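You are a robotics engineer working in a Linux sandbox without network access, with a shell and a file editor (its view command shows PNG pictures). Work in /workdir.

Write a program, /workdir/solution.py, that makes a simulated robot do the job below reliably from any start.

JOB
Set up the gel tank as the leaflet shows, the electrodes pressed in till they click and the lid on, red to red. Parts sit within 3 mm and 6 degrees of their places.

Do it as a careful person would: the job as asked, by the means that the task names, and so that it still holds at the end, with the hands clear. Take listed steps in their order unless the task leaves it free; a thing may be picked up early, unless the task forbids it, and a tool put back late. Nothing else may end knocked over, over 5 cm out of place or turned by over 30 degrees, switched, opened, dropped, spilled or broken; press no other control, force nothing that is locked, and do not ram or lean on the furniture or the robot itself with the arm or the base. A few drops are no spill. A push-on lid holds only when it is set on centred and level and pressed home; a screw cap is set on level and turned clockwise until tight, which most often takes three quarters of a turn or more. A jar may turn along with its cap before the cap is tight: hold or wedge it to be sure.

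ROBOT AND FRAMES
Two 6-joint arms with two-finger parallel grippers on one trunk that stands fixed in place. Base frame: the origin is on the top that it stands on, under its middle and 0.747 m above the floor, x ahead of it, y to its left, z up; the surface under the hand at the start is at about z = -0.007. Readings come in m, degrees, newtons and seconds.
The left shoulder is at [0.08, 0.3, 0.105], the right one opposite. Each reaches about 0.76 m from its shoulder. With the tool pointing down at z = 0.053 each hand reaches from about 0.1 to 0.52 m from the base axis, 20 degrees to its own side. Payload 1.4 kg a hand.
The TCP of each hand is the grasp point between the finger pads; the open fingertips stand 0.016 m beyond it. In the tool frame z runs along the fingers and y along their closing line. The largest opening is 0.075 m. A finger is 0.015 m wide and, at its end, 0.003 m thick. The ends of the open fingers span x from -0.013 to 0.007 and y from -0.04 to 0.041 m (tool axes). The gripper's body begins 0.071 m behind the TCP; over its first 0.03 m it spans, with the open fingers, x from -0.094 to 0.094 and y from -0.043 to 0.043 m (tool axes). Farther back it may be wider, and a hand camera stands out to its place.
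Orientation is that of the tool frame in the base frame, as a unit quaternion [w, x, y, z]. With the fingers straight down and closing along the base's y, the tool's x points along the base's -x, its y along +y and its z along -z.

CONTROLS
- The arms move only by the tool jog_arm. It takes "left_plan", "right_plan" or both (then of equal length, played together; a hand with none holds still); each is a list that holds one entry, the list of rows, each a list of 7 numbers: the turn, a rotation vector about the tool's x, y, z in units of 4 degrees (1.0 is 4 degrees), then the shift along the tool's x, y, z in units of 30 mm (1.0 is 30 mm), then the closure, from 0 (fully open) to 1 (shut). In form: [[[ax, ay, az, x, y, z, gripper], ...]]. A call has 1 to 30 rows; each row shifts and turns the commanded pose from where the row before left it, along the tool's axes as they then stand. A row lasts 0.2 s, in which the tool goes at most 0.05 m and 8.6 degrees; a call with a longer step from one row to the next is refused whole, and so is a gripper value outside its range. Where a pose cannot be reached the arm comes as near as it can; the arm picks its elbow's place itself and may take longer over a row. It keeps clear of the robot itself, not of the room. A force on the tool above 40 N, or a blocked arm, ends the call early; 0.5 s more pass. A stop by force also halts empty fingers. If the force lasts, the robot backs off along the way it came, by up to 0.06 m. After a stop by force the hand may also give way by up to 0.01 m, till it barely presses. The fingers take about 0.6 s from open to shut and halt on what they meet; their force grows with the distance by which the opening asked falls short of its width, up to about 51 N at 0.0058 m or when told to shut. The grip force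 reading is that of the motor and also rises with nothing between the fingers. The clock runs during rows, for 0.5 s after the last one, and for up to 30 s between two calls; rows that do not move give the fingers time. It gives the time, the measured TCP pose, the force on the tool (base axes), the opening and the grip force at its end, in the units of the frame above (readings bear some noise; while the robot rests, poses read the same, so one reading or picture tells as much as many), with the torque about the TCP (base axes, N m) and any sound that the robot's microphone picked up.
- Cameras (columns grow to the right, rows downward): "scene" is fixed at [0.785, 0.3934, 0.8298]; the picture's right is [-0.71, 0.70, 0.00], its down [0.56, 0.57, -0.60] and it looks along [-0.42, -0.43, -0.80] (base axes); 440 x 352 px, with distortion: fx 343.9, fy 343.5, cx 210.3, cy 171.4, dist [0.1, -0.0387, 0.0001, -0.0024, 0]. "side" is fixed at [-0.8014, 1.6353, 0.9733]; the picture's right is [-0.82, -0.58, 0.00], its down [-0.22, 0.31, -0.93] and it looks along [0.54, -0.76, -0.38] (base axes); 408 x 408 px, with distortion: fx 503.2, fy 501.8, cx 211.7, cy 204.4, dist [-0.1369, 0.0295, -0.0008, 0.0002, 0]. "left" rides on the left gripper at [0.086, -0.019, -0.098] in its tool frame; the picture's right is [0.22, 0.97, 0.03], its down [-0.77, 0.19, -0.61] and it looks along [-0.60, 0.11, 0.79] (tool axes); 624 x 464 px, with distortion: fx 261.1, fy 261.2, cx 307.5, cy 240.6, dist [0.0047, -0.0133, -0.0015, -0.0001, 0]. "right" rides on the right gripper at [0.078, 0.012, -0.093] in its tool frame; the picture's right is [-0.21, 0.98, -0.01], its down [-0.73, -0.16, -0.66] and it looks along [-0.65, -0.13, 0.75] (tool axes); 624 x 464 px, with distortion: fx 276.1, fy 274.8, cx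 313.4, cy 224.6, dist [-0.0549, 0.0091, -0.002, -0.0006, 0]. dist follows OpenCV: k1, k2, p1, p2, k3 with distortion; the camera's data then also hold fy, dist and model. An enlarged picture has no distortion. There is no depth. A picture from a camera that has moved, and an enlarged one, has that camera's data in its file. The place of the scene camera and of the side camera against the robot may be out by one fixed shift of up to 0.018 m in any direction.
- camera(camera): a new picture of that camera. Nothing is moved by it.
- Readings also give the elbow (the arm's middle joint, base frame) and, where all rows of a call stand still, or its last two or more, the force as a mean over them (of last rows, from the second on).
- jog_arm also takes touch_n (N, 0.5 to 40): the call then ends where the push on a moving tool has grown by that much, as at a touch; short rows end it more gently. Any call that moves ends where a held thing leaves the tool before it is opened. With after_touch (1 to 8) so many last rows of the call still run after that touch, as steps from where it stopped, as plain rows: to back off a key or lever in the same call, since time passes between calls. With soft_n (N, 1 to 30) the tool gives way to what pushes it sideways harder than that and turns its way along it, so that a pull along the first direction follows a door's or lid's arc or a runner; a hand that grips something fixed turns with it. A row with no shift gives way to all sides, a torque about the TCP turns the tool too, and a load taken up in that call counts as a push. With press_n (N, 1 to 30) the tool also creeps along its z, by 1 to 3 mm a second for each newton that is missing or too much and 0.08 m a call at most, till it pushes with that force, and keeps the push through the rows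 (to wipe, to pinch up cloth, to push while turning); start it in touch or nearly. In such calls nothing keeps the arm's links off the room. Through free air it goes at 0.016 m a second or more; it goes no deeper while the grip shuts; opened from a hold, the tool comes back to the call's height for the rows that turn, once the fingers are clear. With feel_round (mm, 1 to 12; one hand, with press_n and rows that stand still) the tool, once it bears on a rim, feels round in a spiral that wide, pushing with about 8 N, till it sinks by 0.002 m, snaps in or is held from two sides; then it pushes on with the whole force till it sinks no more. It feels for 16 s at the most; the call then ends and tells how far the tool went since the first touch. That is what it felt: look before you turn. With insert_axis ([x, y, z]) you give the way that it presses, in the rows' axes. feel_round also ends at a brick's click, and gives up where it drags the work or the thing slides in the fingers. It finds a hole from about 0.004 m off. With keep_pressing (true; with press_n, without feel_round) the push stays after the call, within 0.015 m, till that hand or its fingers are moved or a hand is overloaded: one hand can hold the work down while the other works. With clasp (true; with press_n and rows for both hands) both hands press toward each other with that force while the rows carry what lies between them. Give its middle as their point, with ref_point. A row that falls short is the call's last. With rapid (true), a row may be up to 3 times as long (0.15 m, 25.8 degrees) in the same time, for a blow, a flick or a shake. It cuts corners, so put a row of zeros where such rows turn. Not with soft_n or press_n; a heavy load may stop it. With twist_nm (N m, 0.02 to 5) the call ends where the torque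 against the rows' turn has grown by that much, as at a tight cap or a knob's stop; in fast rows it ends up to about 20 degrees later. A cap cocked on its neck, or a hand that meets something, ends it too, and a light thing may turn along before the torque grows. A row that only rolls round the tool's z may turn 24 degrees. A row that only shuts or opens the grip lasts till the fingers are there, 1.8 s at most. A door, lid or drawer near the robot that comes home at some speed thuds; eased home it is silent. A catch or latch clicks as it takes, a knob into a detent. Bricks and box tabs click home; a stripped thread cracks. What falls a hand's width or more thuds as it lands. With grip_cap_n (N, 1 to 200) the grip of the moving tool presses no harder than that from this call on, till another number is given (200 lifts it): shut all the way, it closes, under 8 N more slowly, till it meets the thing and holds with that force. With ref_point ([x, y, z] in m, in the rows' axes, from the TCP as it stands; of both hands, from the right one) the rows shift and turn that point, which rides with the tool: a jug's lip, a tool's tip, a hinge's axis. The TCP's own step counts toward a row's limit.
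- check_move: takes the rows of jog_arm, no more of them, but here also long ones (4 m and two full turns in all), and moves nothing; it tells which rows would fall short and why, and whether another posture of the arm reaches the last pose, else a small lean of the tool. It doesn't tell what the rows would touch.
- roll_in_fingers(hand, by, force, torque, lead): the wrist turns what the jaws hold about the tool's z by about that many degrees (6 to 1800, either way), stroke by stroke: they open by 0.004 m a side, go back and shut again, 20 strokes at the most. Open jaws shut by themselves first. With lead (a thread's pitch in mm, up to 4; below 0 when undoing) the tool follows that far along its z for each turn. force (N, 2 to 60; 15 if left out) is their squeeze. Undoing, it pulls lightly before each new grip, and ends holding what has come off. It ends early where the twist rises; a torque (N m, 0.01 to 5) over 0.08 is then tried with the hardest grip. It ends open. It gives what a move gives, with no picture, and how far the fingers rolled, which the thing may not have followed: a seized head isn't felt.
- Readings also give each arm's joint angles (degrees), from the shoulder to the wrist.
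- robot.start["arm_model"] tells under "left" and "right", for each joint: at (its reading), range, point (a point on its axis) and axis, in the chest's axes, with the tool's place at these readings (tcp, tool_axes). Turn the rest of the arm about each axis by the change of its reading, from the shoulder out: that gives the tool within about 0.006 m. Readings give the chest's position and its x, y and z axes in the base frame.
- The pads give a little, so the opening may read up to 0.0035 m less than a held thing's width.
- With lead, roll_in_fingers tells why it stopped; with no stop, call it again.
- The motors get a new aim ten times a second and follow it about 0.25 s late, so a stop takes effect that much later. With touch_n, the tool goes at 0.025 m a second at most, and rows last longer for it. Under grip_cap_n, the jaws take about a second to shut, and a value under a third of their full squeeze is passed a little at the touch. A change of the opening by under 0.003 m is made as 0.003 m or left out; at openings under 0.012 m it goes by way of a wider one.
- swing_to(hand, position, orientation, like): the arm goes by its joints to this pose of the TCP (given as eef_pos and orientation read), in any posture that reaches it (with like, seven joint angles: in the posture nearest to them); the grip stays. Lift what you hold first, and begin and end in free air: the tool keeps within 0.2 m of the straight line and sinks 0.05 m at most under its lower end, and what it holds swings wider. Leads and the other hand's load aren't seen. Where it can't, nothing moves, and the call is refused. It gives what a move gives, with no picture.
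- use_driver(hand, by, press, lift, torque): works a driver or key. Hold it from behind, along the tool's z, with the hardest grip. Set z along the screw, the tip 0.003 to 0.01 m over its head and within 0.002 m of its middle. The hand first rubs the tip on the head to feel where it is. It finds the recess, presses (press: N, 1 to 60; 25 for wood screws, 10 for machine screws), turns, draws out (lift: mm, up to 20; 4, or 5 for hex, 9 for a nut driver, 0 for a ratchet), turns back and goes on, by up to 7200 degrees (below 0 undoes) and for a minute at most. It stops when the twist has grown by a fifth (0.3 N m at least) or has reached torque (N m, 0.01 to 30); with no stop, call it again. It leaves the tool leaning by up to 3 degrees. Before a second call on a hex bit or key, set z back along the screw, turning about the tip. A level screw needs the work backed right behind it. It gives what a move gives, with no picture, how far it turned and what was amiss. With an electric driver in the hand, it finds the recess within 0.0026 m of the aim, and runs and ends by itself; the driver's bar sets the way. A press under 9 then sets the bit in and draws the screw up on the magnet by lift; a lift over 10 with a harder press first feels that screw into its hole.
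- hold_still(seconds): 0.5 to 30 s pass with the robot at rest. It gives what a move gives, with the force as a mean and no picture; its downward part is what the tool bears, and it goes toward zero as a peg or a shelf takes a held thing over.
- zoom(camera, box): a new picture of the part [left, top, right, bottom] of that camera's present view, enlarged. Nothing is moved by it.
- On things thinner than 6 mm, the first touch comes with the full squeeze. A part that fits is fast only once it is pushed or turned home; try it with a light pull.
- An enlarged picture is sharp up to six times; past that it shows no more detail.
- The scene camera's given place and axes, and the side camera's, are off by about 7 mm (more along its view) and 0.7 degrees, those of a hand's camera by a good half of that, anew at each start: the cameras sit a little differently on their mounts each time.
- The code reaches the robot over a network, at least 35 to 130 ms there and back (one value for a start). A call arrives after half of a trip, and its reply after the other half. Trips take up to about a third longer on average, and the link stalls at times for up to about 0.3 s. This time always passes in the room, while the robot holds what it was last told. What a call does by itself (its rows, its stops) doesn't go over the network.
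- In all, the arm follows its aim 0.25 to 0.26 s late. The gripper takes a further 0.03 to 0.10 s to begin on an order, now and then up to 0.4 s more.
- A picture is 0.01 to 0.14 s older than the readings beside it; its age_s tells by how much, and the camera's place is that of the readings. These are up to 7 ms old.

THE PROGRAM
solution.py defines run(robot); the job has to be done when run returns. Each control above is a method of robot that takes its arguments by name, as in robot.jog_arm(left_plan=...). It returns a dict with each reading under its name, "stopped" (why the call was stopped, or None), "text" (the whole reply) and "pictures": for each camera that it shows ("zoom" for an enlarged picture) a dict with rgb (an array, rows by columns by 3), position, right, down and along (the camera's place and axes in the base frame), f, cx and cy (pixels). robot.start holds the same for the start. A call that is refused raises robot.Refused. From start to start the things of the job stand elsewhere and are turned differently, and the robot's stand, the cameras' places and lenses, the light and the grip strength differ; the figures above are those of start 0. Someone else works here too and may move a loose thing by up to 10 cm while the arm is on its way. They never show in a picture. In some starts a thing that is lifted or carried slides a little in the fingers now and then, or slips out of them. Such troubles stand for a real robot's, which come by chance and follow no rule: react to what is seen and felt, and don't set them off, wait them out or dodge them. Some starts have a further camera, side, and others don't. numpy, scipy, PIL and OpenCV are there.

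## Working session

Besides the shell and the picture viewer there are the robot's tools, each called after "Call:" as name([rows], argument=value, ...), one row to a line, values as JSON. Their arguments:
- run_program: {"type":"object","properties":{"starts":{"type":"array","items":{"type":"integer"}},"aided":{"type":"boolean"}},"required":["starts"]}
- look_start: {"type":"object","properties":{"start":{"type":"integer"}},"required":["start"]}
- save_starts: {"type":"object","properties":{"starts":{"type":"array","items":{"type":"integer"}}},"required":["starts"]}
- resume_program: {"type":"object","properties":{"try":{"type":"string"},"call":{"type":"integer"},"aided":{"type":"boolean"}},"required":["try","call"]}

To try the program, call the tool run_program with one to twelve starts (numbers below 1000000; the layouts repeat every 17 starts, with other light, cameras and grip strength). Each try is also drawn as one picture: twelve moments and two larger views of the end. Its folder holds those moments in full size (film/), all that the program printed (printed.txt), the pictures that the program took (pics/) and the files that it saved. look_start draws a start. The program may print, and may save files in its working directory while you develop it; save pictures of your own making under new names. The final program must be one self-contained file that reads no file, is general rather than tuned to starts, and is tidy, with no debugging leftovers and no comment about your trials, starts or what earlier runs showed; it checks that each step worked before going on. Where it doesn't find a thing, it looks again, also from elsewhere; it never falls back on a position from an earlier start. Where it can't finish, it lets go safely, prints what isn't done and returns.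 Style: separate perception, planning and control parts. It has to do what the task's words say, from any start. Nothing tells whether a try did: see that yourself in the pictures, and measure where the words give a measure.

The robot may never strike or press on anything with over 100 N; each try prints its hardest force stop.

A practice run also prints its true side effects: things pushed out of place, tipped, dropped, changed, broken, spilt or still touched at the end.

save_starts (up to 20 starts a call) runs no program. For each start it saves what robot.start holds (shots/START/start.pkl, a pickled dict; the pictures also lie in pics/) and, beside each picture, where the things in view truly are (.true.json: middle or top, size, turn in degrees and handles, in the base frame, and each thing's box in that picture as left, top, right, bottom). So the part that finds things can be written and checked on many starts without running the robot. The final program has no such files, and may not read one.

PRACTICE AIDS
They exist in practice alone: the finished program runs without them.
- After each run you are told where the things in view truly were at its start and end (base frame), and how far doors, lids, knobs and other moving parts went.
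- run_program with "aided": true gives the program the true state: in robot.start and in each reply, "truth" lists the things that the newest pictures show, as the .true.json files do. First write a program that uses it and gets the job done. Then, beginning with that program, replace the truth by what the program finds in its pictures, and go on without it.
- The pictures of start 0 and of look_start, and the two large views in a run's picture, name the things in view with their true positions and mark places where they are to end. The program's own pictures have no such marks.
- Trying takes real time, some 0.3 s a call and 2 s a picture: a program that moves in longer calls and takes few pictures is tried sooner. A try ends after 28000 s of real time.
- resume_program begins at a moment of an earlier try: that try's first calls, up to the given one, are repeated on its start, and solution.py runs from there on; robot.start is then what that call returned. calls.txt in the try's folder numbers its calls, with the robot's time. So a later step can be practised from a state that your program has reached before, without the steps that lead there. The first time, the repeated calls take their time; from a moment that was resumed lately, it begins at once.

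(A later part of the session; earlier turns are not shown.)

```bash
cd /workdir && cat src/c_vision.py
```

```text
# ==================================================================================================
# Perception: models in a single picture
# ==================================================================================================

# Turns red, green and blue into brightness and two colour differences.
OPPONENT = np.array([[.4, .4, .4], [.71, -.71, 0], [-.41, -.41, .82]], np.float32)

# Hue with its tolerance (degrees), and the ranges of saturation and of brightness against the table.
ANY = (0, 9)
COLOURS = {
    "red": (0, 22, (.25, 1), ANY), "orange": (31, 17, (.3, 1), ANY), "green": (125, 40, (.25, 1), ANY),
    "blue": (222, 28, (.28, 1), ANY), "tinted": (208, 25, (.12, .6), ANY), "cream": (0, 180, (0, .3), ANY),
    "grey": (0, 180, (0, .16), (.33, 9)), "black": (0, 180, (0, .5), (0, .6)),
}


class Picture:
    """A camera's picture with its lens. Points are given in the camera's axes."""

    DIRECTIONS = 12

    def __init__(self, data, white=None):
        self.rgb = np.ascontiguousarray(data["rgb"])
        self.size = np.array(self.rgb.shape[1::-1])
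        self.focal = np.array([data["f"], data.get("fy", data["f"])], float)
        self.centre = np.array([data["cx"], data["cy"]], float)
        self.distortion = np.array(data.get("dist", np.zeros(5)), float)
        axes = np.transpose([data["right"], data["down"], data["along"]])
        self.place = pose(Rotation.from_matrix(axes).as_matrix(), data["position"])
        self.white = self._table_colour() if white is None else white

    def _table_colour(self):
        pixels = self.rgb[::4, ::4].reshape(-1, 3) + 1.
        level = pixels.mean(1)
        lit = pixels[(level >= np.median(level) * .8) & (pixels.max(1) < 250)]
        lit = lit if len(lit) > 100 else pixels
        return np.median(lit / lit.mean(1, keepdims=True), axis=0) * np.percentile(level, 70)

    def project(self, points):
        x, y = np.moveaxis(np.clip(points[..., :2] / np.maximum(points[..., 2:], 1e-4), -9, 9), -1, 0)
        k1, k2, p1, p2 = self.distortion[:4]
        square = np.minimum(x * x + y * y, 3)
        gain = 1 + square * (k1 + k2 * square)
        bent = [x * gain + 2 * p1 * x * y + p2 * (square + 2 * x * x),
                y * gain + 2 * p2 * x * y + p1 * (square + 2 * y * y)]
        return np.stack(bent, -1) * self.focal + self.centre

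    def rays(self, pixels):
        rays = np.ones((*pixels.shape[:-1], 3))
        rays[..., :2] = (pixels - self.centre) / self.focal
        for _ in range(12):
            rays[..., :2] += .7 * (pixels - self.project(rays)) / self.focal
        return rays

    def holds(self, pixels, border=3):
        return ((pixels > border) & (pixels < self.size - 1 - border)).all(-1)

    def index(self, pixels):
        column, row = np.moveaxis(np.clip(np.rint(pixels), 0, self.size - 1).astype(int), -1, 0)
        return row, column

    @cached_property
    def smooth(self):
        return cv2.GaussianBlur(self.rgb.astype(np.float32), (0, 0), .6)

    @cached_property
    def opponent(self):
        return self.smooth @ OPPONENT.T

    @cached_property
    def hsv(self):
        return cv2.cvtColor((self.smooth / self.white + .05).astype(np.float32), cv2.COLOR_RGB2HSV)

    def is_coloured(self, colour, pixels=None):
        """Which of the pixels, or of all pixels, have this colour."""
        middle, tolerance, (least, most), (darkest, brightest) = COLOURS[colour]
        hsv = self.hsv if pixels is None else self.hsv[self.index(pixels)]
        hue, saturation, value = np.moveaxis(hsv, -1, 0)
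        return ((abs((hue - middle + 180) % 360 - 180) <= tolerance) & (saturation >= least)
                & (saturation <= most) & (value >= darkest) & (value <= brightest))

    @cached_property
    def segments(self):
        """The ends of the straight lines in the picture."""
        darkest = (self.smooth * (self.white.min() / self.white)).min(2).astype(np.uint8)
        found = cv2.createLineSegmentDetector(cv2.LSD_REFINE_STD, 1., .6, 1.2).detect(darkest)[0]
        ends = np.zeros((0, 2, 2)) if found is None else found.reshape(-1, 2, 2).astype(float)
        return ends[norm(ends[:, 1] - ends[:, 0], axis=1) > 5]

    def direction_bin(self, vectors):
        return np.rint(bearing(vectors) / np.pi * self.DIRECTIONS).astype(int) % self.DIRECTIONS

    @cached_property
    def line_nearness(self):
        """For each direction a map that is 1 on lines running that way and fades off them."""
        angles = bearing(self.segments[:, 1] - self.segments[:, 0])
        maps = []
        for direction in np.arange(self.DIRECTIONS) * np.pi / self.DIRECTIONS:
            canvas = np.ones(self.rgb.shape[:2], np.uint8)
            lines = self.segments[abs(np.sin(angles - direction)) < .3]
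            cv2.polylines(canvas, list(np.rint(lines).astype(np.int32)), False, 0)
            maps.append(1 / (1 + (np.minimum(cv2.distanceTransform(canvas, cv2.DIST_L2, 3), 99) / 2) ** 3))
        return np.array(maps)


def cast(scene, rays):
    """Where rays from the camera enter the solids of a scene (shapes with poses), and their paints."""
    depths = [shape.hits(-place[:3, 3] @ place[:3, :3], rays @ place[:3, :3]) for shape, place in scene]
    return np.concatenate(depths, 1), np.concatenate([shape.paint for shape, _ in scene])


def transparency(scene, points):
    """How much of each point's light gets through the scene to the camera."""
    depth, paint = cast(scene, points)
    return np.where(depth < 1, 1 - RGBA[paint, 3], 1).prod(1)


def shade(scene, rays):
    """The plain colours that the scene shows along rays, and how far off its nearest surface is."""
    depth, paint = cast(scene, rays)
    distance = np.minimum(depth.min(1) * norm(rays, axis=1), 1)
    colour, light, each = np.zeros((len(rays), 3)), np.ones((len(rays), 1)), np.arange(len(rays))
    for _ in range(4):
        nearest = depth.argmin(1)
        layer = RGBA[np.where(np.isfinite(depth[each, nearest]), paint[nearest], 0)]
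        depth[each, nearest] = np.inf
        colour += light * layer[:, 3:] * layer[:, :3]
        light = light * (1 - layer[:, 3:])
    return colour, distance


class Outline:
    """The pieces of a shape's edges that should show in a picture, and the edges found near them."""

    MOST_PIECES = 700

    def __init__(self, picture, shape, place, others):
        self.picture, scene, pieces = picture, [(shape, place), *others], shape.samples
        to_eye = inv(place)[:3, 3] - pieces.point
        first, second = ((normal * to_eye).sum(1) > 0 for normal in (pieces.first, pieces.second))
        chosen = np.flatnonzero(np.where(pieces.smooth, first ^ second, first | second)
                                & picture.holds(picture.project(apply(place, pieces.point))))
        chosen = chosen[np.linspace(0, len(chosen) - 1, min(len(chosen), self.MOST_PIECES)).astype(int)]
        light = transparency(scene, apply(place, (pieces.point + .2 * MM * pieces.outward)[chosen]))
        chosen, light = chosen[light > .4], light[light > .4]
        self.pieces = pieces = pieces[chosen]
        points = apply(place, pieces.point)
        aside = unit(np.cross(points, pieces.tangent @ place[:3, :3].T)) * points[:, 2:] / picture.focal[0]
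        (left, left_depth), (right, right_depth) = shade(scene, points + aside), shade(scene, points - aside)
        self.contrast = (left - right) @ OPPONENT.T
        self.move_to(place)
        opacity = RGBA[pieces.paint, 3]
        least = (.35 + .4 * ((abs(left_depth - right_depth) > 12 * MM) & (opacity > .5))) * light
        plainness = np.clip(norm(self.contrast, axis=1) / .35, least, 1)
        self.weight = plainness * np.minimum(self.lengths / 5, 1) * opacity
        # Shade and glare can undo a moderate difference in brightness, but hardly one in colour.
        self.contrast[:, 0] -= np.clip(self.contrast[:, 0], -.35, .35)

    def move_to(self, place):
        """Projects the pieces; slope tells how a twist of the shape shifts each across itself."""
        points, step = apply(place, self.pieces.point), 1e-5
        self.pixels = self.picture.project(points)
        gradient = np.stack([self.picture.project(points + step * axis) - self.pixels
                             for axis in place[:3, :3].T], -1) / step
        along = np.einsum("nij,nj->ni", gradient, self.pieces.tangent)
        self.lengths, self.along = norm(along, axis=1) * self.pieces.length, unit(along)
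        self.across = self.along[:, ::-1] * [-1, 1]
        linear = np.einsum("ni,nij->nj", self.across, gradient)
        self.slope = np.c_[linear, np.cross(self.pieces.point, linear)]

    def search(self, reach):
        """Finds the strongest edges of fitting contrast within reach pixels of each piece."""
        steps = np.arange(-reach - 2, reach + 3)
        grid = (self.pixels[:, None, None] + self.across[:, None, None] * steps[:, None]
                + self.along[:, None, None] * np.array([-1.5, 0, 1.5])[:, None, None])
        values = cv2.remap(self.picture.opponent, grid.reshape(len(grid), -1, 2).astype(np.float32), None,
                           cv2.INTER_LINEAR, borderMode=cv2.BORDER_REPLICATE).reshape(len(grid), 3, -1, 3)
        profile = values.mean(1)
        rise = (profile[:, 2:] - profile[:, :-2]) / 2
        power = (rise ** 2).sum(-1)
        squareness = power / (power + (((values[:, 2] - values[:, 0])[:, 1:-1] / 3) ** 2).sum(-1) + 1e-6)
        expected = norm(self.contrast, axis=1, keepdims=True)
        agreeing = np.maximum(np.einsum("ndc,nc->nd", rise, unit(self.contrast)), 0)
        response = np.where(expected > .17, agreeing, np.sqrt(power))
        before, at, after = response[:, :-2], response[:, 1:-1], response[:, 2:]
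        peak = (at > before) & (at >= after)
        offset = steps[2:-2] + peak * (before - after) / np.minimum(2 * (before - 2 * at + after), -1e-6)
        faint = 1.5 + .012 * profile[:, 2:-2, 0] + 2 * expected
        strength = peak * at ** 2 / (at ** 2 + faint ** 2) * squareness[:, 1:-1] ** 3
        best = np.argsort(-strength, axis=1)[:, :reach // 2 + 2]
        self.strength, self.offset = (np.take_along_axis(v, best, 1).astype(np.float32)
                                      for v in (strength, offset))
        self.reach = reach

    def matcher(self, blur):
        """A function from the pieces' shifts to their support and to the edges that give it."""
        shifts = np.arange(-self.reach - 3 * blur, self.reach + 3 * blur, blur / 3, dtype=np.float32)
        pull = self.strength[:, None] * np.exp(-.5 * ((shifts[:, None] - self.offset[:, None]) / blur) ** 2)
        support, target = pull.max(2), np.take_along_axis(self.offset, pull.argmax(2), 1)
        each = np.arange(len(support))

        def match(moved):
            column = np.clip(np.rint((moved - shifts[0]) * 3 / blur).astype(int), 0, len(shifts) - 1)
            return support[each, column], target[each, column]
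        return match


@dataclass
class Fit:
    """A shape's pose in a camera's axes, the twist by which the edges alone would correct it, how
    firmly they fix it, the share of the outline that was found, and how much outline there was."""

    place: np.ndarray
    pull: np.ndarray
    information: np.ndarray
    quality: float
    extent: float


def best_twist(outline, twists, offset, stiffness):
    """Climbs from many twists towards the edges, held back by a prior, and keeps the best."""
    weight = outline.weight * min(1, 60 / outline.weight.sum())
    squares = (outline.slope[:, :, None] * outline.slope[:, None]).reshape(-1, 36)

    def ranked(candidates, match):
        strain = np.einsum("ki,ij,kj->k", candidates + offset, stiffness, candidates + offset)
        return candidates[np.argsort(strain / 4 - match(candidates @ outline.slope.T)[0] @ weight)]

    for blur, count in ((max(1.5, outline.reach / 6), 40), (max(1.1, outline.reach / 14), 15), (.8, 5)):
        match = outline.matcher(blur)
        twists = ranked(twists, match)[:count]
        for _ in range(4):
            support, target = match(twists @ outline.slope.T)
            trust = support * weight * 2 / blur ** 2
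            wanted = (trust * target) @ outline.slope - stiffness @ offset
            twists = np.linalg.solve((trust @ squares).reshape(-1, 6, 6) + stiffness, wanted[..., None])[..., 0]
    return ranked(twists, match)[0], match


def fit_shape(picture, shape, guess, doubt, others):
    """Fits a shape to the picture's edges near a guess with covariance doubt; None if out of sight."""
    place, outline, reach = guess, None, 0
    random = np.random.default_rng(0)
    for widening, count in ((1.5, 1200), (.15, 300), (.02, 100)):
        if outline is None or reach > 8:
            outline = Outline(picture, shape, place, others)
            if outline.weight.sum() < 5:
                return None
        outline.move_to(place)
        swing = np.sqrt(np.einsum("ni,ij,nj->n", outline.slope, doubt, outline.slope))
        reach = max(3, reach // 3) if reach else int(np.clip(2.5 * np.percentile(swing, 80) + 2, 4, 40))
        outline.search(reach)
        twists = random.multivariate_normal(np.zeros(6), doubt * widening, min(count, reach ** 3 // 8))
        twists[0] = 0
        step, match = best_twist(outline, twists, between(guess, place), inv(doubt))
        place = place @ twist(step)
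    support, target = match(outline.slope @ step)
    extent = outline.weight.sum()
    trust = 3 * support * outline.weight * min(1, 60 / extent)
    information = outline.slope.T @ (outline.slope * trust[:, None]) + inv(spread(50, 30))
    pull = np.linalg.solve(information, outline.slope.T @ (trust * (target - outline.slope @ step)))
    ways = outline.across.T * outline.weight
    weakest_way = np.linalg.eigvals(inv(ways @ outline.across + np.eye(2)) @ (ways * support) @ outline.across)
    quality = (support @ outline.weight / extent + weakest_way.real.min()) / 2
    return Fit(place, pull, information, quality, extent)


def colour_match(picture, thing, places):
    """For each pose the share of the thing's marks that have their colour, in the worst colour."""
    shares = []
    for colour, points in thing.marks.items():
        pixels = picture.project(apply(places, points * MM))
        shares.append((picture.is_coloured(colour, pixels) & picture.holds(pixels)).mean(-1))
    return np.min(shares, axis=0)


def poses_on_lines(picture, shape, camera, resting):
    """All poses, shifted and turned on the table from resting, that put a level edge on a line."""
    rays = picture.rays(picture.segments) @ camera[:3, :3].T
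    rays = rays[(unit(rays)[..., 2] < -.55).all(1)]
    edges = apply(resting, np.array([edge[:2] for edge in shape.edges]))
    runs = edges[:, 1] - edges[:, 0]
    lengths = norm(runs, axis=1)
    angles, origins = [], []
    for k in np.flatnonzero((abs(runs[:, 2]) < 1e-6) & (lengths > .28 * lengths.max())):
        ends = camera[:3, 3] + rays * (edges[k, 0, 2] - camera[2, 3]) / rays[..., 2:]
        ends = ends[abs(norm(ends[:, 1] - ends[:, 0], axis=1) / lengths[k] - .85) < .35]
        seen = np.r_[ends, ends[:, ::-1]] @ [1, 1j, 0]
        own = edges[k] @ [1, 1j, 0]
        angle = np.angle((seen[:, 1] - seen[:, 0]) / (own[1] - own[0]))
        for mix in np.linspace([1, 0], [0, 1], max(3, int(lengths[k] / .025))):
            angles.append(angle)
            origins.append(seen @ mix - np.exp(1j * angle) * (own @ mix))
    angles, origins = np.concatenate(angles), np.concatenate(origins)
    return pose(about(Z, angles), np.outer(origins.real, X) + np.outer(origins.imag, Y)) @ resting


def line_match(picture, shape, places):
    """For each pose roughly the share of the shape's outline that lies on lines of the picture."""
    pieces = shape.samples[np.linspace(0, len(shape.samples) - 1, 150).astype(int)]
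    to_eye = inv(places)[:, None, :3, 3] - pieces.point
    first, second = ((normal * to_eye).sum(-1) > 0 for normal in (pieces.first, pieces.second))
    pixels = picture.project(apply(places, pieces.point))
    runs = picture.project(apply(places, pieces.point + pieces.tangent * pieces.length[:, None])) - pixels
    weight = norm(runs, axis=-1) * ((first ^ second) + .4 * (first & second & ~pieces.smooth))
    near = picture.line_nearness[(picture.direction_bin(runs), *picture.index(pixels))]
    return (near * weight * picture.holds(pixels)).sum(1) / (weight.sum(1) + 1e-9)


def likely_places(picture, thing, places, count):
    """The few distinct poses among many in which the thing best matches colours and lines. A drab
    part has to show a face, since seen edge-on it looks like any straight edge."""
    if thing.is_drab:
        places = places[abs((unit(places[:, :3, 3]) * places[:, :3, 0]).sum(1)) > .23]
    colours = colour_match(picture, thing, places)
    best = np.argsort(-colours, kind="stable")[:min(4000, (colours > .2).sum())]
    places, colours = places[best], colours[best]
    scores = line_match(picture, thing.shape, places) * np.minimum(colours + .4, 1)
    chosen = []
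    while len(chosen) < count and len(places) and scores.max() > .22:
        best = places[scores.argmax()]
        chosen.append(best)
        apart = norm(places[:, :3, 3] - best[:3, 3], axis=1) > 6 * MM
        apart |= abs(places[:, :3, 1] @ best[:3, 1]) < np.cos(8 * DEG)
        places, scores = places[apart], scores[apart]
    return chosen
```

```bash
cd /workdir && cat src/d_world.py
```

```text
# ==================================================================================================
# Perception: one belief about the things and the arms
# ==================================================================================================

class Belief:
    """A joint Gaussian over named vectors and poses, kept by an extended Kalman filter."""

    def __init__(self):
        self.mean, self.slots, self.covariance = {}, {}, np.zeros((0, 0))

    def __getitem__(self, key):
        return self.mean[key]

    @staticmethod
    def _plus(value, step):
        return value @ twist(step) if value.ndim == 2 else value + step

    @staticmethod
    def _minus(value, base):
        return between(base, value) if value.ndim == 2 else value - base

    def _linearise(self, function, keys):
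        """The value of a function that reads these entries, and its derivative."""
        value, step = function(), 1e-6
        slope = np.zeros((len(self._minus(value, value)), len(self.covariance)))
        for key in keys:
            mean = self.mean[key]
            for slot, nudge in zip(self.slots[key], np.eye(len(self.slots[key])) * step):
                self.mean[key] = self._plus(mean, nudge)
                slope[:, slot] = self._minus(function(), value) / step
            self.mean[key] = mean
        return value, slope

    def deviation(self, key):
        return np.sqrt(np.diag(self.covariance)[self.slots[key]])

    def predict(self, function, keys):
        value, slope = self._linearise(function, keys)
        return value, slope @ self.covariance @ slope.T

    def assign(self, key, function, keys, noise):
        """Makes an entry, new or old, a function of other entries plus noise."""
        if key not in self.slots:
            self.slots[key] = len(self.covariance) + np.arange(len(noise))
            self.covariance = block_diag(self.covariance, noise)
        value, slope = self._linearise(function, keys)
        change = np.eye(len(self.covariance))
        change[self.slots[key]] = slope
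        self.mean[key], self.covariance = value, change @ self.covariance @ change.T
        self.loosen(key, noise)

    def put(self, key, value, noise):
        self.assign(key, lambda: np.array(value, float), [], noise)

    def loosen(self, key, noise):
        self.covariance[np.ix_(self.slots[key], self.slots[key])] += noise

    def observe(self, error, keys, noise, gate=np.inf):
        """Takes in that error() is zero but for noise, unless that is over gate sigmas off."""
        before, step = dict(self.mean), np.zeros(len(self.covariance))
        for _ in range(2):
            value, slope = self._linearise(error, keys)
            surprise = slope @ step - value
            weighting = inv(slope @ self.covariance @ slope.T + noise)
            gain = self.covariance @ slope.T @ weighting
            step = gain @ surprise
            self.mean = {key: self._plus(mean, step[self.slots[key]]) for key, mean in before.items()}
        if surprise @ weighting @ surprise > gate ** 2:
            self.mean = before
            return False
        kept = np.eye(len(step)) - gain @ slope
        self.covariance = kept @ self.covariance @ kept.T + gain @ noise @ gain.T
        return True


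def tool_reading(reply, side):
    w, x, y, z = reply[f"{side}_orientation"]
    return pose(Rotation.from_quat([x, y, z, w]).as_matrix(), reply[f"{side}_eef_pos"])


class Hand:
    """Where a hand and its camera truly are, given the readings and what is known of their errors:
    an offset in each joint, a fixed shift, the camera's seat, and play that changes with posture,
    the more so the larger the shift is."""

    PLAY = spread(.8, .25)
    REST = np.radians([0, 25, 74, 81, 90, 0])

    def __init__(self, side, start, belief):
        self.side, self.belief = side, belief
        self.chain = Chain(start["arm_model"][side], np.array(start["chest position"]))
        self.keys = [(side, name) for name in ("offsets", "shift", "play", "mount")]
        self.offsets, self.shift, self.play, self.mount = self.keys
        self.joints = self.chain.inverse(tool_reading(start, side))
        self.opening = start[f"{side}_width"]
        picture = Picture(start["pictures"][side])
        self.read_mount = inv(tool_reading(start, side)) @ picture.place
        belief.put(self.offsets, np.zeros(6), np.diag(np.radians([.5, .4, .6, 3.5, 2.5, 2.5]) ** 2))
        belief.assign(self.shift, self._levelling_shift, [self.offsets], np.eye(3) * (2.5 * MM) ** 2)
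        belief.put(self.play, np.zeros(6), self.PLAY)
        belief.put(self.mount, self.read_mount, spread(4.5, .3))
        self._find_fingers(picture)

    def _levelling_shift(self):
        """Readings put the fingertips about right in the rest posture, whatever the offsets."""
        off = self.chain.forward(self.REST + self.belief[self.offsets])
        return (self.chain.forward(self.REST) - off)[:3, 3]

    def _find_fingers(self, picture):
        def fingers():
            return inv(self.belief[self.mount])
        for _ in range(2):
            guess, doubt = self.belief.predict(fingers, [self.mount])
            fit = fit_shape(picture, self.fingers(), guess, doubt + spread(.5, 0), [])
            if fit:
                self.belief.observe(lambda: between(fit.place, fingers()) - fit.pull, [self.mount],
                                    inv(fit.information) + spread(.3, .2))

    def fingers(self, scale=1):
        return finger_shape(round(self.opening / MM), round(scale, 2))

    def seems_snagged(self, picture):
        """Whether the picture shows something of a strong colour right against a fingertip."""
        tips = apply(inv(self.belief[self.mount]), block(4, self.opening / MM / 2, (14, 19)) * MM)
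        _, saturation, brightness = picture.hsv[picture.index(picture.project(tips))].T
        return ((saturation > .35) & (brightness > .2)).any()

    def take_reading(self, reply):
        joints = self.chain.inverse(tool_reading(reply, self.side))
        kept = np.exp(-norm(joints - self.joints) / (60 * DEG) - .005)
        drift = np.r_[.2 * self.belief[self.shift], 0, 0, 0]
        self.belief.assign(self.play, lambda: self.belief[self.play] * kept, [self.play],
                           (self.PLAY + np.outer(drift, drift)) * (1 - kept ** 2))
        self.joints, self.opening = joints, reply[f"{self.side}_width"]

    def tool(self, joints=None):
        """The true pose of the tool, now or at other joint readings."""
        joints, play = self.joints if joints is None else joints, self.belief[self.play]
        plain = self.chain.forward(joints + self.belief[self.offsets])
        return shift(self.belief[self.shift] + play[:3]) @ plain @ turn(play[3:])

    def camera(self):
        return self.tool() @ self.belief[self.mount]

    def joints_for(self, tool):
        """The joint readings at which the tool truly has this pose."""
        play = self.belief[self.play]
        plain = shift(-self.belief[self.shift] - play[:3]) @ tool @ turn(-play[3:])
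        return self.chain.inverse(plain) - self.belief[self.offsets]

    def margin(self, tool):
        """How far inside the arm's limits a pose is; below zero if it is out of reach."""
        joints = self.joints_for(tool)
        offsets, doubt = self.belief[self.offsets], 2 * self.belief.deviation(self.offsets)
        return np.min([self.chain.margin(joints + off) for off in (0, offsets - doubt, offsets + doubt)], 0)


class World:
    """Where the things are. The pose of a held thing is kept against the hand that holds it."""

    def __init__(self, start):
        self.belief = Belief()
        self.belief.put("scale", [.97], np.eye(1) * .04 ** 2)
        self.belief.put("table", [0.], np.eye(1) * (7 * MM) ** 2)
        self.hands = {side: Hand(side, start, self.belief) for side in SIDES}
        self.things = make_kit()
        self.tank = self.things["tank"]
        self.last_seen = {}
        for thing in self.things.values():
            self.belief.put(thing, np.eye(4), spread(1000, 180))

    @property
    def scale(self):
        return self.belief["scale"][0]

    @property
    def table(self):
        return self.belief["table"][0]

    def state(self, thing):
        """All that looking for a thing may change."""
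        return dict(self.belief.mean), self.belief.covariance.copy(), dict(vars(thing))

    def restore(self, thing, state):
        mean, covariance, record = state
        self.belief.mean, self.belief.covariance = dict(mean), covariance.copy()
        vars(thing).update(record)

    def loose(self):
        return [thing for thing in self.things.values() if not thing.seated]

    def known(self):
        return [thing for thing in self.loose() if thing.sightings]

    def load(self, hand):
        return next((thing for thing in self.things.values() if thing.holder is hand), None)

    def keys(self, thing):
        """The belief's entries that a thing's pose depends on."""
        return [thing, *(thing.holder.keys if thing.holder else [])]

    @staticmethod
    def frame(holder):
        return holder.tool() if holder else np.eye(4)

    def place(self, thing):
        return self.frame(thing.holder) @ self.belief[thing]

    def corners(self, thing, place=None):
        return apply(self.place(thing) if place is None else place, thing.shape.corners * self.scale)

    def hand_over(self, thing, holder, noise):
        """Lets a thing ride with another holder from where it is now."""
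        former, keys = thing.holder, self.keys(thing)
        thing.holder = holder
        self.belief.assign(thing, lambda: inv(self.frame(holder)) @ self.frame(former) @ self.belief[thing],
                           {*keys, *self.keys(thing)}, noise)

    def clamp(self, thing, hand, tab):
        """Notes that the fingers have shut on a tab, which centres it and turns it square to them."""
        self.hand_over(thing, hand, spread(1 + tab.closing, 2 - tab.closing))

        def askew():
            middle = apply(self.belief[thing], tab.middle * MM * self.scale)
            return np.r_[middle[1], (self.belief[thing][:3, :3] @ tab.closing)[::2]]
        self.belief.observe(askew, [thing], np.diag([.4 * MM, .5 * DEG, .5 * DEG]) ** 2)

    def leave_in_tank(self, thing, seat):
        """Notes that a thing was let go in its seat (millimetres, in the tank's axes)."""
        thing.holder, thing.misses = None, 0
        self.belief.assign(thing, lambda: self.place(self.tank) @ shift(seat * MM * self.scale),
                           [self.tank, "scale"], spread(.5, .6))

    def join(self, thing, seat):
        """Makes a seated thing a part of the tank's model."""
        tank, thing.seated = self.tank, True
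        tank.shape = Shape(tank.shape.drawing + [(paint, corners + seat) for paint, corners in thing.shape.drawing])
        if "electrode" in thing.name:
            tank.marks.update({colour: points + seat for colour, points in thing.marks.items()})

    def doubt(self, thing, millimetres, degrees):
        """Allows for a thing having been shifted and turned on the table."""
        upright = inv(block_diag(*[self.place(thing)[:3, :3]] * 2))
        self.belief.loosen(thing, upright @ spread(millimetres * (X + Y), degrees * Z) @ upright.T)

    def forget(self, thing):
        if thing.sightings:
            self.last_seen[thing] = self.place(thing)[:3, 3]
        thing.holder, thing.sightings = None, 0

    def seen_from(self, hand, thing):
        """Where the thing's model has to be, in the camera's axes, to look like the thing."""
        return rescaled(inv(hand.camera()) @ self.place(thing), 1 / self.scale)

    def expect(self, hand, thing):
        return self.belief.predict(lambda: self.seen_from(hand, thing),
                                   {"scale", *hand.keys, *self.keys(thing)})

    def box(self, hand, picture, thing):
        """The top left and bottom right corner of the thing in a picture."""
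        pixels = picture.project(apply(self.seen_from(hand, thing), thing.shape.corners))
        return np.array([pixels.min(0), pixels.max(0)])

    def screens(self, hand, picture, thing):
        """The shapes that may hide a thing or lie behind it."""
        tool = inv(self.belief[hand.mount])
        tool[:3, 3] /= self.scale
        low, high = self.box(hand, picture, thing)
        boxes = [(other, self.box(hand, picture, other)) for other in self.known() if other is not thing]
        return [(hand.fingers(self.scale), tool), (PALM, tool)] + [
            (other.shape, self.seen_from(hand, other))
            for other, box in boxes if (box[0] < high).all() and (box[1] > low).all()]

    def showing(self, hand, picture, thing, points):
        """The pixels of those points of a thing that nothing else should hide."""
        points = apply(self.seen_from(hand, thing), points)
        pixels = picture.project(points)
        return pixels[picture.holds(pixels) & (transparency(self.screens(hand, picture, thing), points) > .4)]

    def exposure(self, hand, picture, thing):
        """The share of a thing that should show in a picture."""
        points = thing.shape.samples.point[::5]
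        return len(self.showing(hand, picture, thing, points)) / len(points)

    def lacks_colour(self, hand, picture, thing):
        """Whether marks of a thing that are in plain view fail to have their colour. Grey is
        left out, as bare metal may look anything from black to white."""
        marks = [(colour, self.showing(hand, picture, thing, points * MM))
                 for colour, points in thing.marks.items() if colour != "grey"]
        return any(len(pixels) > 3 and picture.is_coloured(colour, pixels).mean() < .2 for colour, pixels in marks)

    def take_in(self, hand, thing, fit, gate=6):
        """Corrects the belief by a fit. The farther off a thing is, the less its distance counts."""
        ray = fit.place[:3, 3] @ fit.place[:3, :3]
        farness = max(1, norm(ray) / .2) ** 2
        noise = inv(fit.information) * 2 + spread(.15 * farness, .12 * farness)
        noise[:3, :3] += np.outer(ray, ray) * (.1 * ray @ ray) ** 2
        return self.belief.observe(lambda: between(fit.place, self.seen_from(hand, thing)) - fit.pull,
                                   {"scale", *hand.keys, *self.keys(thing)}, noise, gate)

    def convincing(self, thing, fit, caution=0):
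        return fit is not None and fit.quality > thing.least_quality + caution + 3 / fit.extent

    def track(self, hand, picture, thing):
        """Looks for a thing about where it should be, and tells whether it is there."""
        exposure = self.exposure(hand, picture, thing)
        if exposure < .2:
            return False
        guess, doubt = self.expect(hand, thing)
        fit = fit_shape(picture, thing.shape, guess, doubt + spread(.3, .2), self.screens(hand, picture, thing))
        if fit is None:
            return False
        before = self.state(thing)
        if self.convincing(thing, fit) and self.take_in(hand, thing, fit) \
                and not self.lacks_colour(hand, picture, thing):
            thing.misses, viewpoint = 0, hand.camera()[:3, 3]
            if norm(viewpoint - thing.last_viewpoint) > 35 * MM:
                thing.sightings, thing.last_viewpoint = thing.sightings + 1, viewpoint
            return True
        self.restore(thing, before)
        thing.misses += exposure > .4 if thing.sightings == 1 else exposure > .7 and fit.extent > 45
        return False

    def suppose(self, thing, place):
        """Starts the belief about a thing anew: it rests on the table somewhere near this pose."""
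        loose = spread((50, 50, .3), (.15, .15, 20)) if thing is self.tank else spread((50, 50, 4), (2, 2, 20))
        axes = block_diag(place[:3, :3], place[:3, :3])
        level = self.table
        thing.holder, thing.sightings, thing.misses = None, 1, 0
        self.belief.assign(thing, lambda: shift((self.table - level) * Z) @ place, ["table"],
                           axes.T @ loose @ axes)

    def is_vacant(self, thing, places):
        """For each pose on the table, whether the thing would stand clear of all others there."""
        shape = thing.shape
        middle = (shape.low + shape.high) / 2 * [1, 1, .8]
        probes = apply(places, (middle + np.outer(np.linspace(-.8, .8, 9), shape.high * Y)) * self.scale)
        vacant = np.ones(len(places), bool)
        for other in self.known():
            if other is not thing and not other.holder:
                inside = apply(inv(self.place(other)), probes) / self.scale
                vacant &= ~((inside > other.shape.low - 2 * MM)
                            & (inside < other.shape.high + 2 * MM)).all(-1).any(-1)
        return vacant

    def try_place(self, hand, picture, thing, place):
        """Supposes a thing to be about at this pose, and tells how well the picture bears that out."""
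        self.suppose(thing, place)
        guess, doubt = self.expect(hand, thing)
        ray = unit(guess[:3, 3] @ guess[:3, :3])
        aim = block_diag((np.eye(3) - np.outer(ray, ray)) / (4 * MM) ** 2, np.eye(3) / (4 * DEG) ** 2)
        fit = fit_shape(picture, thing.shape, guess, inv(inv(doubt) + aim), self.screens(hand, picture, thing))
        if self.convincing(thing, fit, .07 * thing.is_drab) and colour_match(picture, thing, fit.place) > .35 \
                and self.take_in(hand, thing, fit, gate=4.5) and self.exposure(hand, picture, thing) > .5 \
                and self.is_vacant(thing, self.place(thing)[None])[0]:
            return fit.quality - 3 / fit.extent
        return 0

    def detect(self, hand, picture, thing):
        """Looks for a thing anywhere on the table in this picture, and tells whether it is there."""
        camera = rescaled(hand.camera(), 1 / self.scale)
        places = poses_on_lines(picture, thing.shape, camera, shift(self.table / self.scale * Z))
        places = places[self.is_vacant(thing, rescaled(places, self.scale))]
        best_score = 0
        best = before = self.state(thing)
        for guess in likely_places(picture, thing, inv(camera) @ places, 8):
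            score = self.try_place(hand, picture, thing, rescaled(camera @ guess, self.scale))
            if score > best_score:
                thing.last_viewpoint = hand.camera()[:3, 3]
                best_score, best = score, self.state(thing)
            self.restore(thing, before)
        self.restore(thing, best)
        return best_score > 0

    def follow(self, hand, picture):
        """Follows the known things in a picture, forgets those that are gone, returns those it shows.
        If most of them are amiss at once, it is the belief as a whole that is too sure of itself."""
        misses = {thing: thing.misses for thing in self.known()}
        seen = {thing for thing in misses if self.track(hand, picture, thing)}
        missed = [thing for thing in misses if thing.misses > misses[thing]]
        if len(missed) > max(2, len(seen)):
            self.belief.covariance *= 6
            seen |= {thing for thing in missed if self.track(hand, picture, thing)}
        for thing in missed:
            if not thing.holder and thing.misses > min(thing.sightings, 3):
                self.forget(thing)
        return seen
```

```bash
cd /workdir && cat src/e_leaflet.py src/f_planning.py
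```

```text
# ==================================================================================================
# Perception: the leaflet
# ==================================================================================================

def patches(picture, colour):
    """The middles and areas of the patches of one colour."""
    mask = picture.is_coloured(colour) & (picture.hsv[..., 1] > .4)
    mask = cv2.morphologyEx(mask.astype(np.uint8), cv2.MORPH_CLOSE, np.ones((3, 3)))
    _, _, stats, middles = cv2.connectedComponentsWithStats(mask)
    return [(middle, area) for middle, area in zip(middles[1:], stats[1:, cv2.CC_STAT_AREA]) if area > 40]


def drawn_combs(world, hand, picture):
    """Each drawing of the three combs close together in a row: its size, and the combs' colours from
    the tank's black end, which the leaflet draws on the left, to its red end."""
    boxes = [world.box(hand, picture, thing) for thing in world.known() if set(thing.marks) & set(TEETH)]
    for trio in itertools.product(*(patches(picture, colour) for colour in TEETH)):
        middles, areas = map(np.array, zip(*trio))
        ranks = np.argsort(-bearing(picture.rays(middles) @ hand.camera()[:3, :3].T))
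        first, second = np.diff(middles[ranks], axis=0) / np.sqrt(areas.mean())
        in_a_row = norm(first - second) < .45 and 1.2 < norm(first + second) < 4
        real = any(((middles > low) & (middles < high)).all(1).any() for low, high in boxes)
        if in_a_row and not real and areas.min() > areas.max() / 2.5:
            yield areas.min(), [list(TEETH)[rank] for rank in ranks]


# ==================================================================================================
# Planning
# ==================================================================================================

FINGERTIP = 15 * MM
SAFE_MARGIN = 3 * DEG
CARRY_HEIGHT = 100 * MM
PARKING_HEIGHT = 250 * MM
HALF_TURN = turn(np.pi * Z)


class Setback(Exception):
    """Something went wrong in a way that another try may mend."""


class Defeat(Exception):
    """The job can't be finished."""


@dataclass
class Step:
    """A part, its seat in the tank, the height over the seat at which it may first touch,
    the height under which it counts as in, the pushes (newtons) that press it home, whether it has
    to click, and how far beyond the tank it has to be held so as not to hide it. Lengths are in
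    millimetres."""

    thing: Thing
    seat: np.ndarray
    entry: float
    slack: float = 6.5
    pushes: tuple = ()
    clicks: bool = False
    standoff: float = 0


def assembly_steps(things, combs):
    """The leaflet's steps, given the combs' colours from the black end to the red end."""
    return [
        *[Step(things[f"{colour} electrode"], x * X + 13.5 * Z, 37, slack=12, pushes=(14, 22, 29, 35), clicks=True)
          for colour, x in (("red", 91.8), ("black", -91.8))],
        Step(things["tray"], 25.6 * Z, 25, slack=4.5),
        Step(things["first gate"], -57.6 * X + 25.6 * Z, 25),
        Step(things["second gate"], 57.6 * X + 25.6 * Z, 25),
        *[Step(things[f"{colour} comb"], x * X + 31 * Z, 11) for colour, x in zip(combs, (-30, 0, 30))],
        Step(things["lid"], 43.8 * Z, 11, slack=3.5, pushes=(14,), standoff=110),
    ]


@dataclass
class Grip:
    """A hand, the tool's pose in the part's axes, the tab that it takes, what it costs to lean or
    to grip off centre, and the opening to come with."""

    hand: Hand
    tool: np.ndarray
    tab: Tab
    cost: float = 0
    opening: float = 0


def raised(place, height):
    return shift(height * Z) @ place


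def pointing_down(position, heading):
    return shift(position) @ turn(heading * Z) @ turn(np.pi * Y)


def within_reach(hand, tool):
    """The pose, leant outwards as little as the arm needs to reach it, or as suits it best."""
    axis = unit(np.cross(tool[:3, 3] - hand.chain.foot, Z))
    leans = np.arange(0, 46) * DEG
    leant = pose(about(axis, leans) @ tool[:3, :3], tool[:3, 3])
    return leant[np.argmax(np.minimum(hand.margin(leant), SAFE_MARGIN) - leans / 10)]


def straight_line(start, end, step, angle=5 * DEG):
    """Poses along the straight way, without the start."""
    change = between(start, end)
    count = int(max(norm(change[:3]) / step, norm(change[3:]) / angle)) + 1
    return [start @ twist(change * (i + 1) / count) for i in range(count)]


class Planner:
    """Chooses grips, places to change grip at, viewpoints and ways from what the world holds."""

    def __init__(self, world):
        self.world = world
        self.vacated = {}

    # ---- Grips ----

    def seat(self, step, turned=False):
        place = self.world.place(self.world.tank) @ shift(step.seat * MM * self.world.scale)
        return place @ HALF_TURN if turned else place

    def grips(self, thing):
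        """Every way to take a part by a tab."""
        for tab, way in itertools.product(thing.tabs, BOTH):
            level = np.transpose([np.cross(way * tab.closing, -Z), way * tab.closing, -Z])
            for slide, lean in itertools.product(tab.slides, range(-30, 31, 6)):
                tips = (tab.top + slide * level[:, 0] - tab.depth * Z) * MM * self.world.scale
                tool = pose(level @ rot(lean * DEG * Y), tips) @ shift((2 * MM, 0, -FINGERTIP))
                for hand in self.world.hands.values():
                    yield Grip(hand, tool, tab, (lean / 15) ** 2 + abs(slide) / 16)

    def room(self, grip, thing, place, gap):
        """The least distance from the table or the other things to the hand, with the part at this
        place and each finger that far off its tab."""
        world = self.world
        camera = apply(world.belief[grip.hand.mount], block(22, 22, (-25, 2)) * MM)
        fingers = finger_shape(round(grip.tab.thickness * world.scale + 2 * gap / MM)).samples.point
        points = apply(place @ grip.tool, np.r_[fingers, PALM.samples.point, camera])
        gaps = [other.shape.gaps(apply(inv(world.place(other)), points) / world.scale).min()
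                for other in world.known() if other is not thing]
        return min([points[:, 2].min() - world.table + 3 * MM, *gaps])

    def fit_opening(self, grip, thing):
        """Sets the opening that leaves the fingers the most leeway, and returns that leeway."""
        place = self.world.place(thing)
        leeway, gap = max((min(gap, self.room(grip, thing, place, gap)), gap)
                          for gap in np.array([2, 3, 4, 5, 7]) * MM)
        grip.opening = grip.tab.thickness * self.world.scale * MM + 2 * gap
        return leeway

    @staticmethod
    def tightness(leeway):
        return (6 * MM / (leeway + 1.5 * MM)) ** 2 if leeway > -MM else np.inf

    @staticmethod
    def strain(grip, places, rise=30 * MM, least=SAFE_MARGIN):
        """What it costs the arm to hold the part at each place and above it; infinite out of reach."""
        margin = np.minimum(*(grip.hand.margin(raised(places, height) @ grip.tool) for height in (0, rise)))
        distance = norm(places[..., :3, 3] - grip.hand.chain.foot, axis=-1)
        return np.where(margin > least, (8 * DEG / np.maximum(margin, DEG)) ** 2 + 2 * distance, np.inf)

    def best_seat(self, step, grip, least=SAFE_MARGIN):
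        """What it costs to seat a part in this grip, and whether it goes in turned end for end."""
        options = []
        for turned in (False, True)[:1 + step.thing.reversible]:
            seat = self.seat(step, turned)
            cost = self.strain(grip, seat, (step.entry + 8) * MM, least)
            if np.isfinite(cost):
                cost += self.tightness(self.room(grip, step.thing, seat, 2 * MM))
            options.append((cost, turned))
        return min(options)

    def resting_places(self, thing):
        """Free poses on the table amid the places where the kit has stood, and how cramped each is.
        Where a thin part stood, its rack is taken to be."""
        world, cell = self.world, 2 * MM
        standing = {other: world.corners(other) for other in world.known() if not other.holder}
        ground = np.concatenate([*standing.values(), *self.vacated.values()])
        low, high = ground.min(0) - .2, ground.max(0) + .2

        def cells(points):
            return np.rint((points - low)[..., :2] / cell).astype(np.int32)

        def paint(points, value, border):
            outline = cv2.convexHull(cells(points))
            cv2.fillConvexPoly(free, outline, value)
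            cv2.polylines(free, [outline], True, value, 1 + round(2 * border / cell))
        free = np.zeros(cells(high)[::-1], np.uint8)
        paint(ground, 1, 30 * MM)
        for other, corners in standing.items():
            if other is not thing:
                paint(corners, 0, 0)
        for other, corners in self.vacated.items():
            if other.is_thin:
                paint(corners, 0, 15 * MM)
        clearance = cv2.distanceTransform(free, cv2.DIST_L2, 5) * cell
        x, y, yaw = np.reshape(np.meshgrid(*(np.arange(low[k] + .2, high[k] - .2, 10 * MM) for k in (0, 1)),
                                           np.arange(0, 360, 15) * DEG), (3, -1))
        places = pose(about(Z, yaw + bearing(world.place(world.tank)[:3, 0])), np.c_[x, y, 0 * x + world.table])
        sole = np.array(list(itertools.product(np.linspace(-1, 1, 9), np.linspace(-1, 1, 5), [0])))
        column, row = cells(apply(places, sole * thing.shape.high * world.scale)).T
        room = clearance[row, column].min(0)
        chosen = np.flatnonzero(room > 7 * MM)
        chosen = np.random.default_rng(0).permutation(chosen)[:1500]
        return places[chosen], (10 * MM / room[chosen]) ** 2 + 30 * abs(x[chosen] - ground[:, 0].mean())

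    def costs_to_go(self, step, grips, places, penalties):
        """What is left to pay from holding a part in each grip, and from its resting at each place,
        if it may be put down and taken anew on its way to the seat."""
        holding = np.array([self.best_seat(step, grip)[0] for grip in grips])
        strains = np.array([self.strain(grip, places) for grip in grips])
        for _ in range(2):
            resting = 12 + penalties + (strains.T + holding + [grip.cost for grip in grips]).min(1)
            holding = np.minimum(holding, (strains + resting).min(1, initial=np.inf))
        return holding, resting

    def next_grip(self, step):
        """The grip with which to begin a part's way to its seat; None if there is none."""
        thing, grips = step.thing, list(self.grips(step.thing))
        costs, _ = self.costs_to_go(step, grips, *self.resting_places(thing))
        costs += [grip.cost + self.strain(grip, self.world.place(thing)) for grip in grips]
        best, choice = np.inf, None
        for k in np.argsort(costs):
            if costs[k] >= best:
                break
            cost = costs[k] + self.tightness(self.fit_opening(grips[k], thing))
            if cost < best:
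                best, choice = cost, grips[k]
        return choice

    def stopover(self, step, grip):
        """Where to put down a part that is held in this grip, so as to take it anew."""
        thing = step.thing
        places, penalties = self.resting_places(thing)
        _, costs = self.costs_to_go(step, list(self.grips(thing)), places, penalties)
        costs = np.minimum(costs, 1e3 + penalties) + self.strain(grip, places, least=DEG)
        costs += 3 * norm(places[:, :3, 3] - self.world.place(thing)[:3, 3], axis=1)
        for k in np.argsort(costs)[:100]:
            if np.isfinite(costs[k]) and self.room(grip, thing, places[k], 5 * MM) > 2 * MM:
                return places[k]
        raise Setback("there is no free place to put it down")

    # ---- Ways ----

    def lowest_point(self, hand, tool):
        """The height of the lowest point of the hand and its load in this pose."""
        load = self.world.load(hand)
        carried = [self.world.corners(load, self.world.belief[load])] if load else []
        return apply(tool, np.concatenate([hand.fingers().corners, PALM.corners, *carried]))[:, 2].min()

    def clear_height(self):
        """A height that clears the whole kit."""
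        return self.world.table + max(CARRY_HEIGHT, self.world.tank.shape.high[2] + 15 * MM)

    def aloft(self, hand, tool):
        """A reachable pose over this one in which the hand and its load clear the whole kit."""
        for _ in range(3):
            tool = within_reach(hand, raised(tool, max(0, self.clear_height() - self.lowest_point(hand, tool))))
        return tool

    def way(self, hand, goal):
        """Poses that lead up, across in an arc of the joints, and down to the goal. While it turns
        the lid, the hand draws back and rises, so that the lid's ends keep off what stands around."""
        start = hand.tool()
        first, last = self.aloft(hand, start), self.aloft(hand, goal)
        joints, change = hand.joints_for(first), hand.joints_for(last) - hand.joints_for(first)
        count = int(max(abs(change[:3]).max() / (3.5 * DEG), abs(change[3:]).max() / (5.5 * DEG))) + 1
        swing = min(1, norm(between(first, last)[3:]) / 2) * (self.world.things["lid"].holder is hand)
        arc = []
        for share in np.arange(1, count + 1) / count:
            detour = shift(np.array([-.06, 0, .015]) * swing * np.sin(share * np.pi))
            arc.append(self.aloft(hand, detour @ hand.tool(joints + change * share)))
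        poses = straight_line(start, first, 20 * MM) + arc + straight_line(last, goal, 20 * MM)
        return [tool for tool in poses[:-1] if hand.margin(tool) > 0] + [goal]

    # ---- Viewpoints ----

    def lookouts(self, near=None):
        """Hands with poses to search the table from, on a grid about the tank or, till that is
        found, ahead of the robot. Those nearest to a given point come first."""
        world = self.world

        def middle():
            return world.place(world.tank)[:2, 3] if world.tank.sightings else np.array([.25, -.1])
        grid = [(ahead, left) for ahead, row in ((0, (0, -.13, -.26)), (.12, (-.26, -.13, 0)), (0, (.13,)),
                                                 (.12, (.13, -.39)), (0, (-.39, .24)), (.12, (.24,))) for left in row]
        if near is not None:
            grid.sort(key=lambda spot: norm(middle() + spot - near[:2]))
        for turned, spot in itertools.product(np.radians([0, 40, -40]), grid):
            position = np.r_[middle() + spot, self.clear_height() + 40 * MM]
            hand = world.hands["left" if spot[1] > 0 and position[1] > -.05 else "right"]
            yield hand, within_reach(hand, pointing_down(position, bearing(position - hand.chain.foot) / 2 + turned))

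    def reading_poses(self):
        """Hands with poses from which their cameras look ahead at what stands behind the kit."""
        for lean, (side, y) in itertools.product((35, 50, 28), (("left", .25), ("left", .12), ("right", -.1),
                                                                ("left", .38), ("right", -.3))):
            yield self.world.hands[side], pointing_down((.35, y, PARKING_HEIGHT - .02), 0) @ turn(-lean * DEG * Y)

    def beside(self, hand, tool, attempt):
        """A pose over this one and to its side, from which the fingers don't hide what is below it.
        The first try looks from the side of the tank."""
        way = np.sign((self.world.place(self.world.tank) - tool)[:3, 3] @ tool[:3, 1] + 5 * MM) * (-1) ** attempt
        poses = [self.aloft(hand, tool @ shift(offset * way * MM * Y)) for offset in (40, -40, 20, -20, 0)]
        return max(poses, key=lambda candidate: min(hand.margin(candidate), 2 * DEG))

    def parking(self, hand):
        """A pose out of the other arm's way, high over the table."""
        return within_reach(hand, pointing_down(hand.chain.foot + (.22, 0, PARKING_HEIGHT), 0))
```

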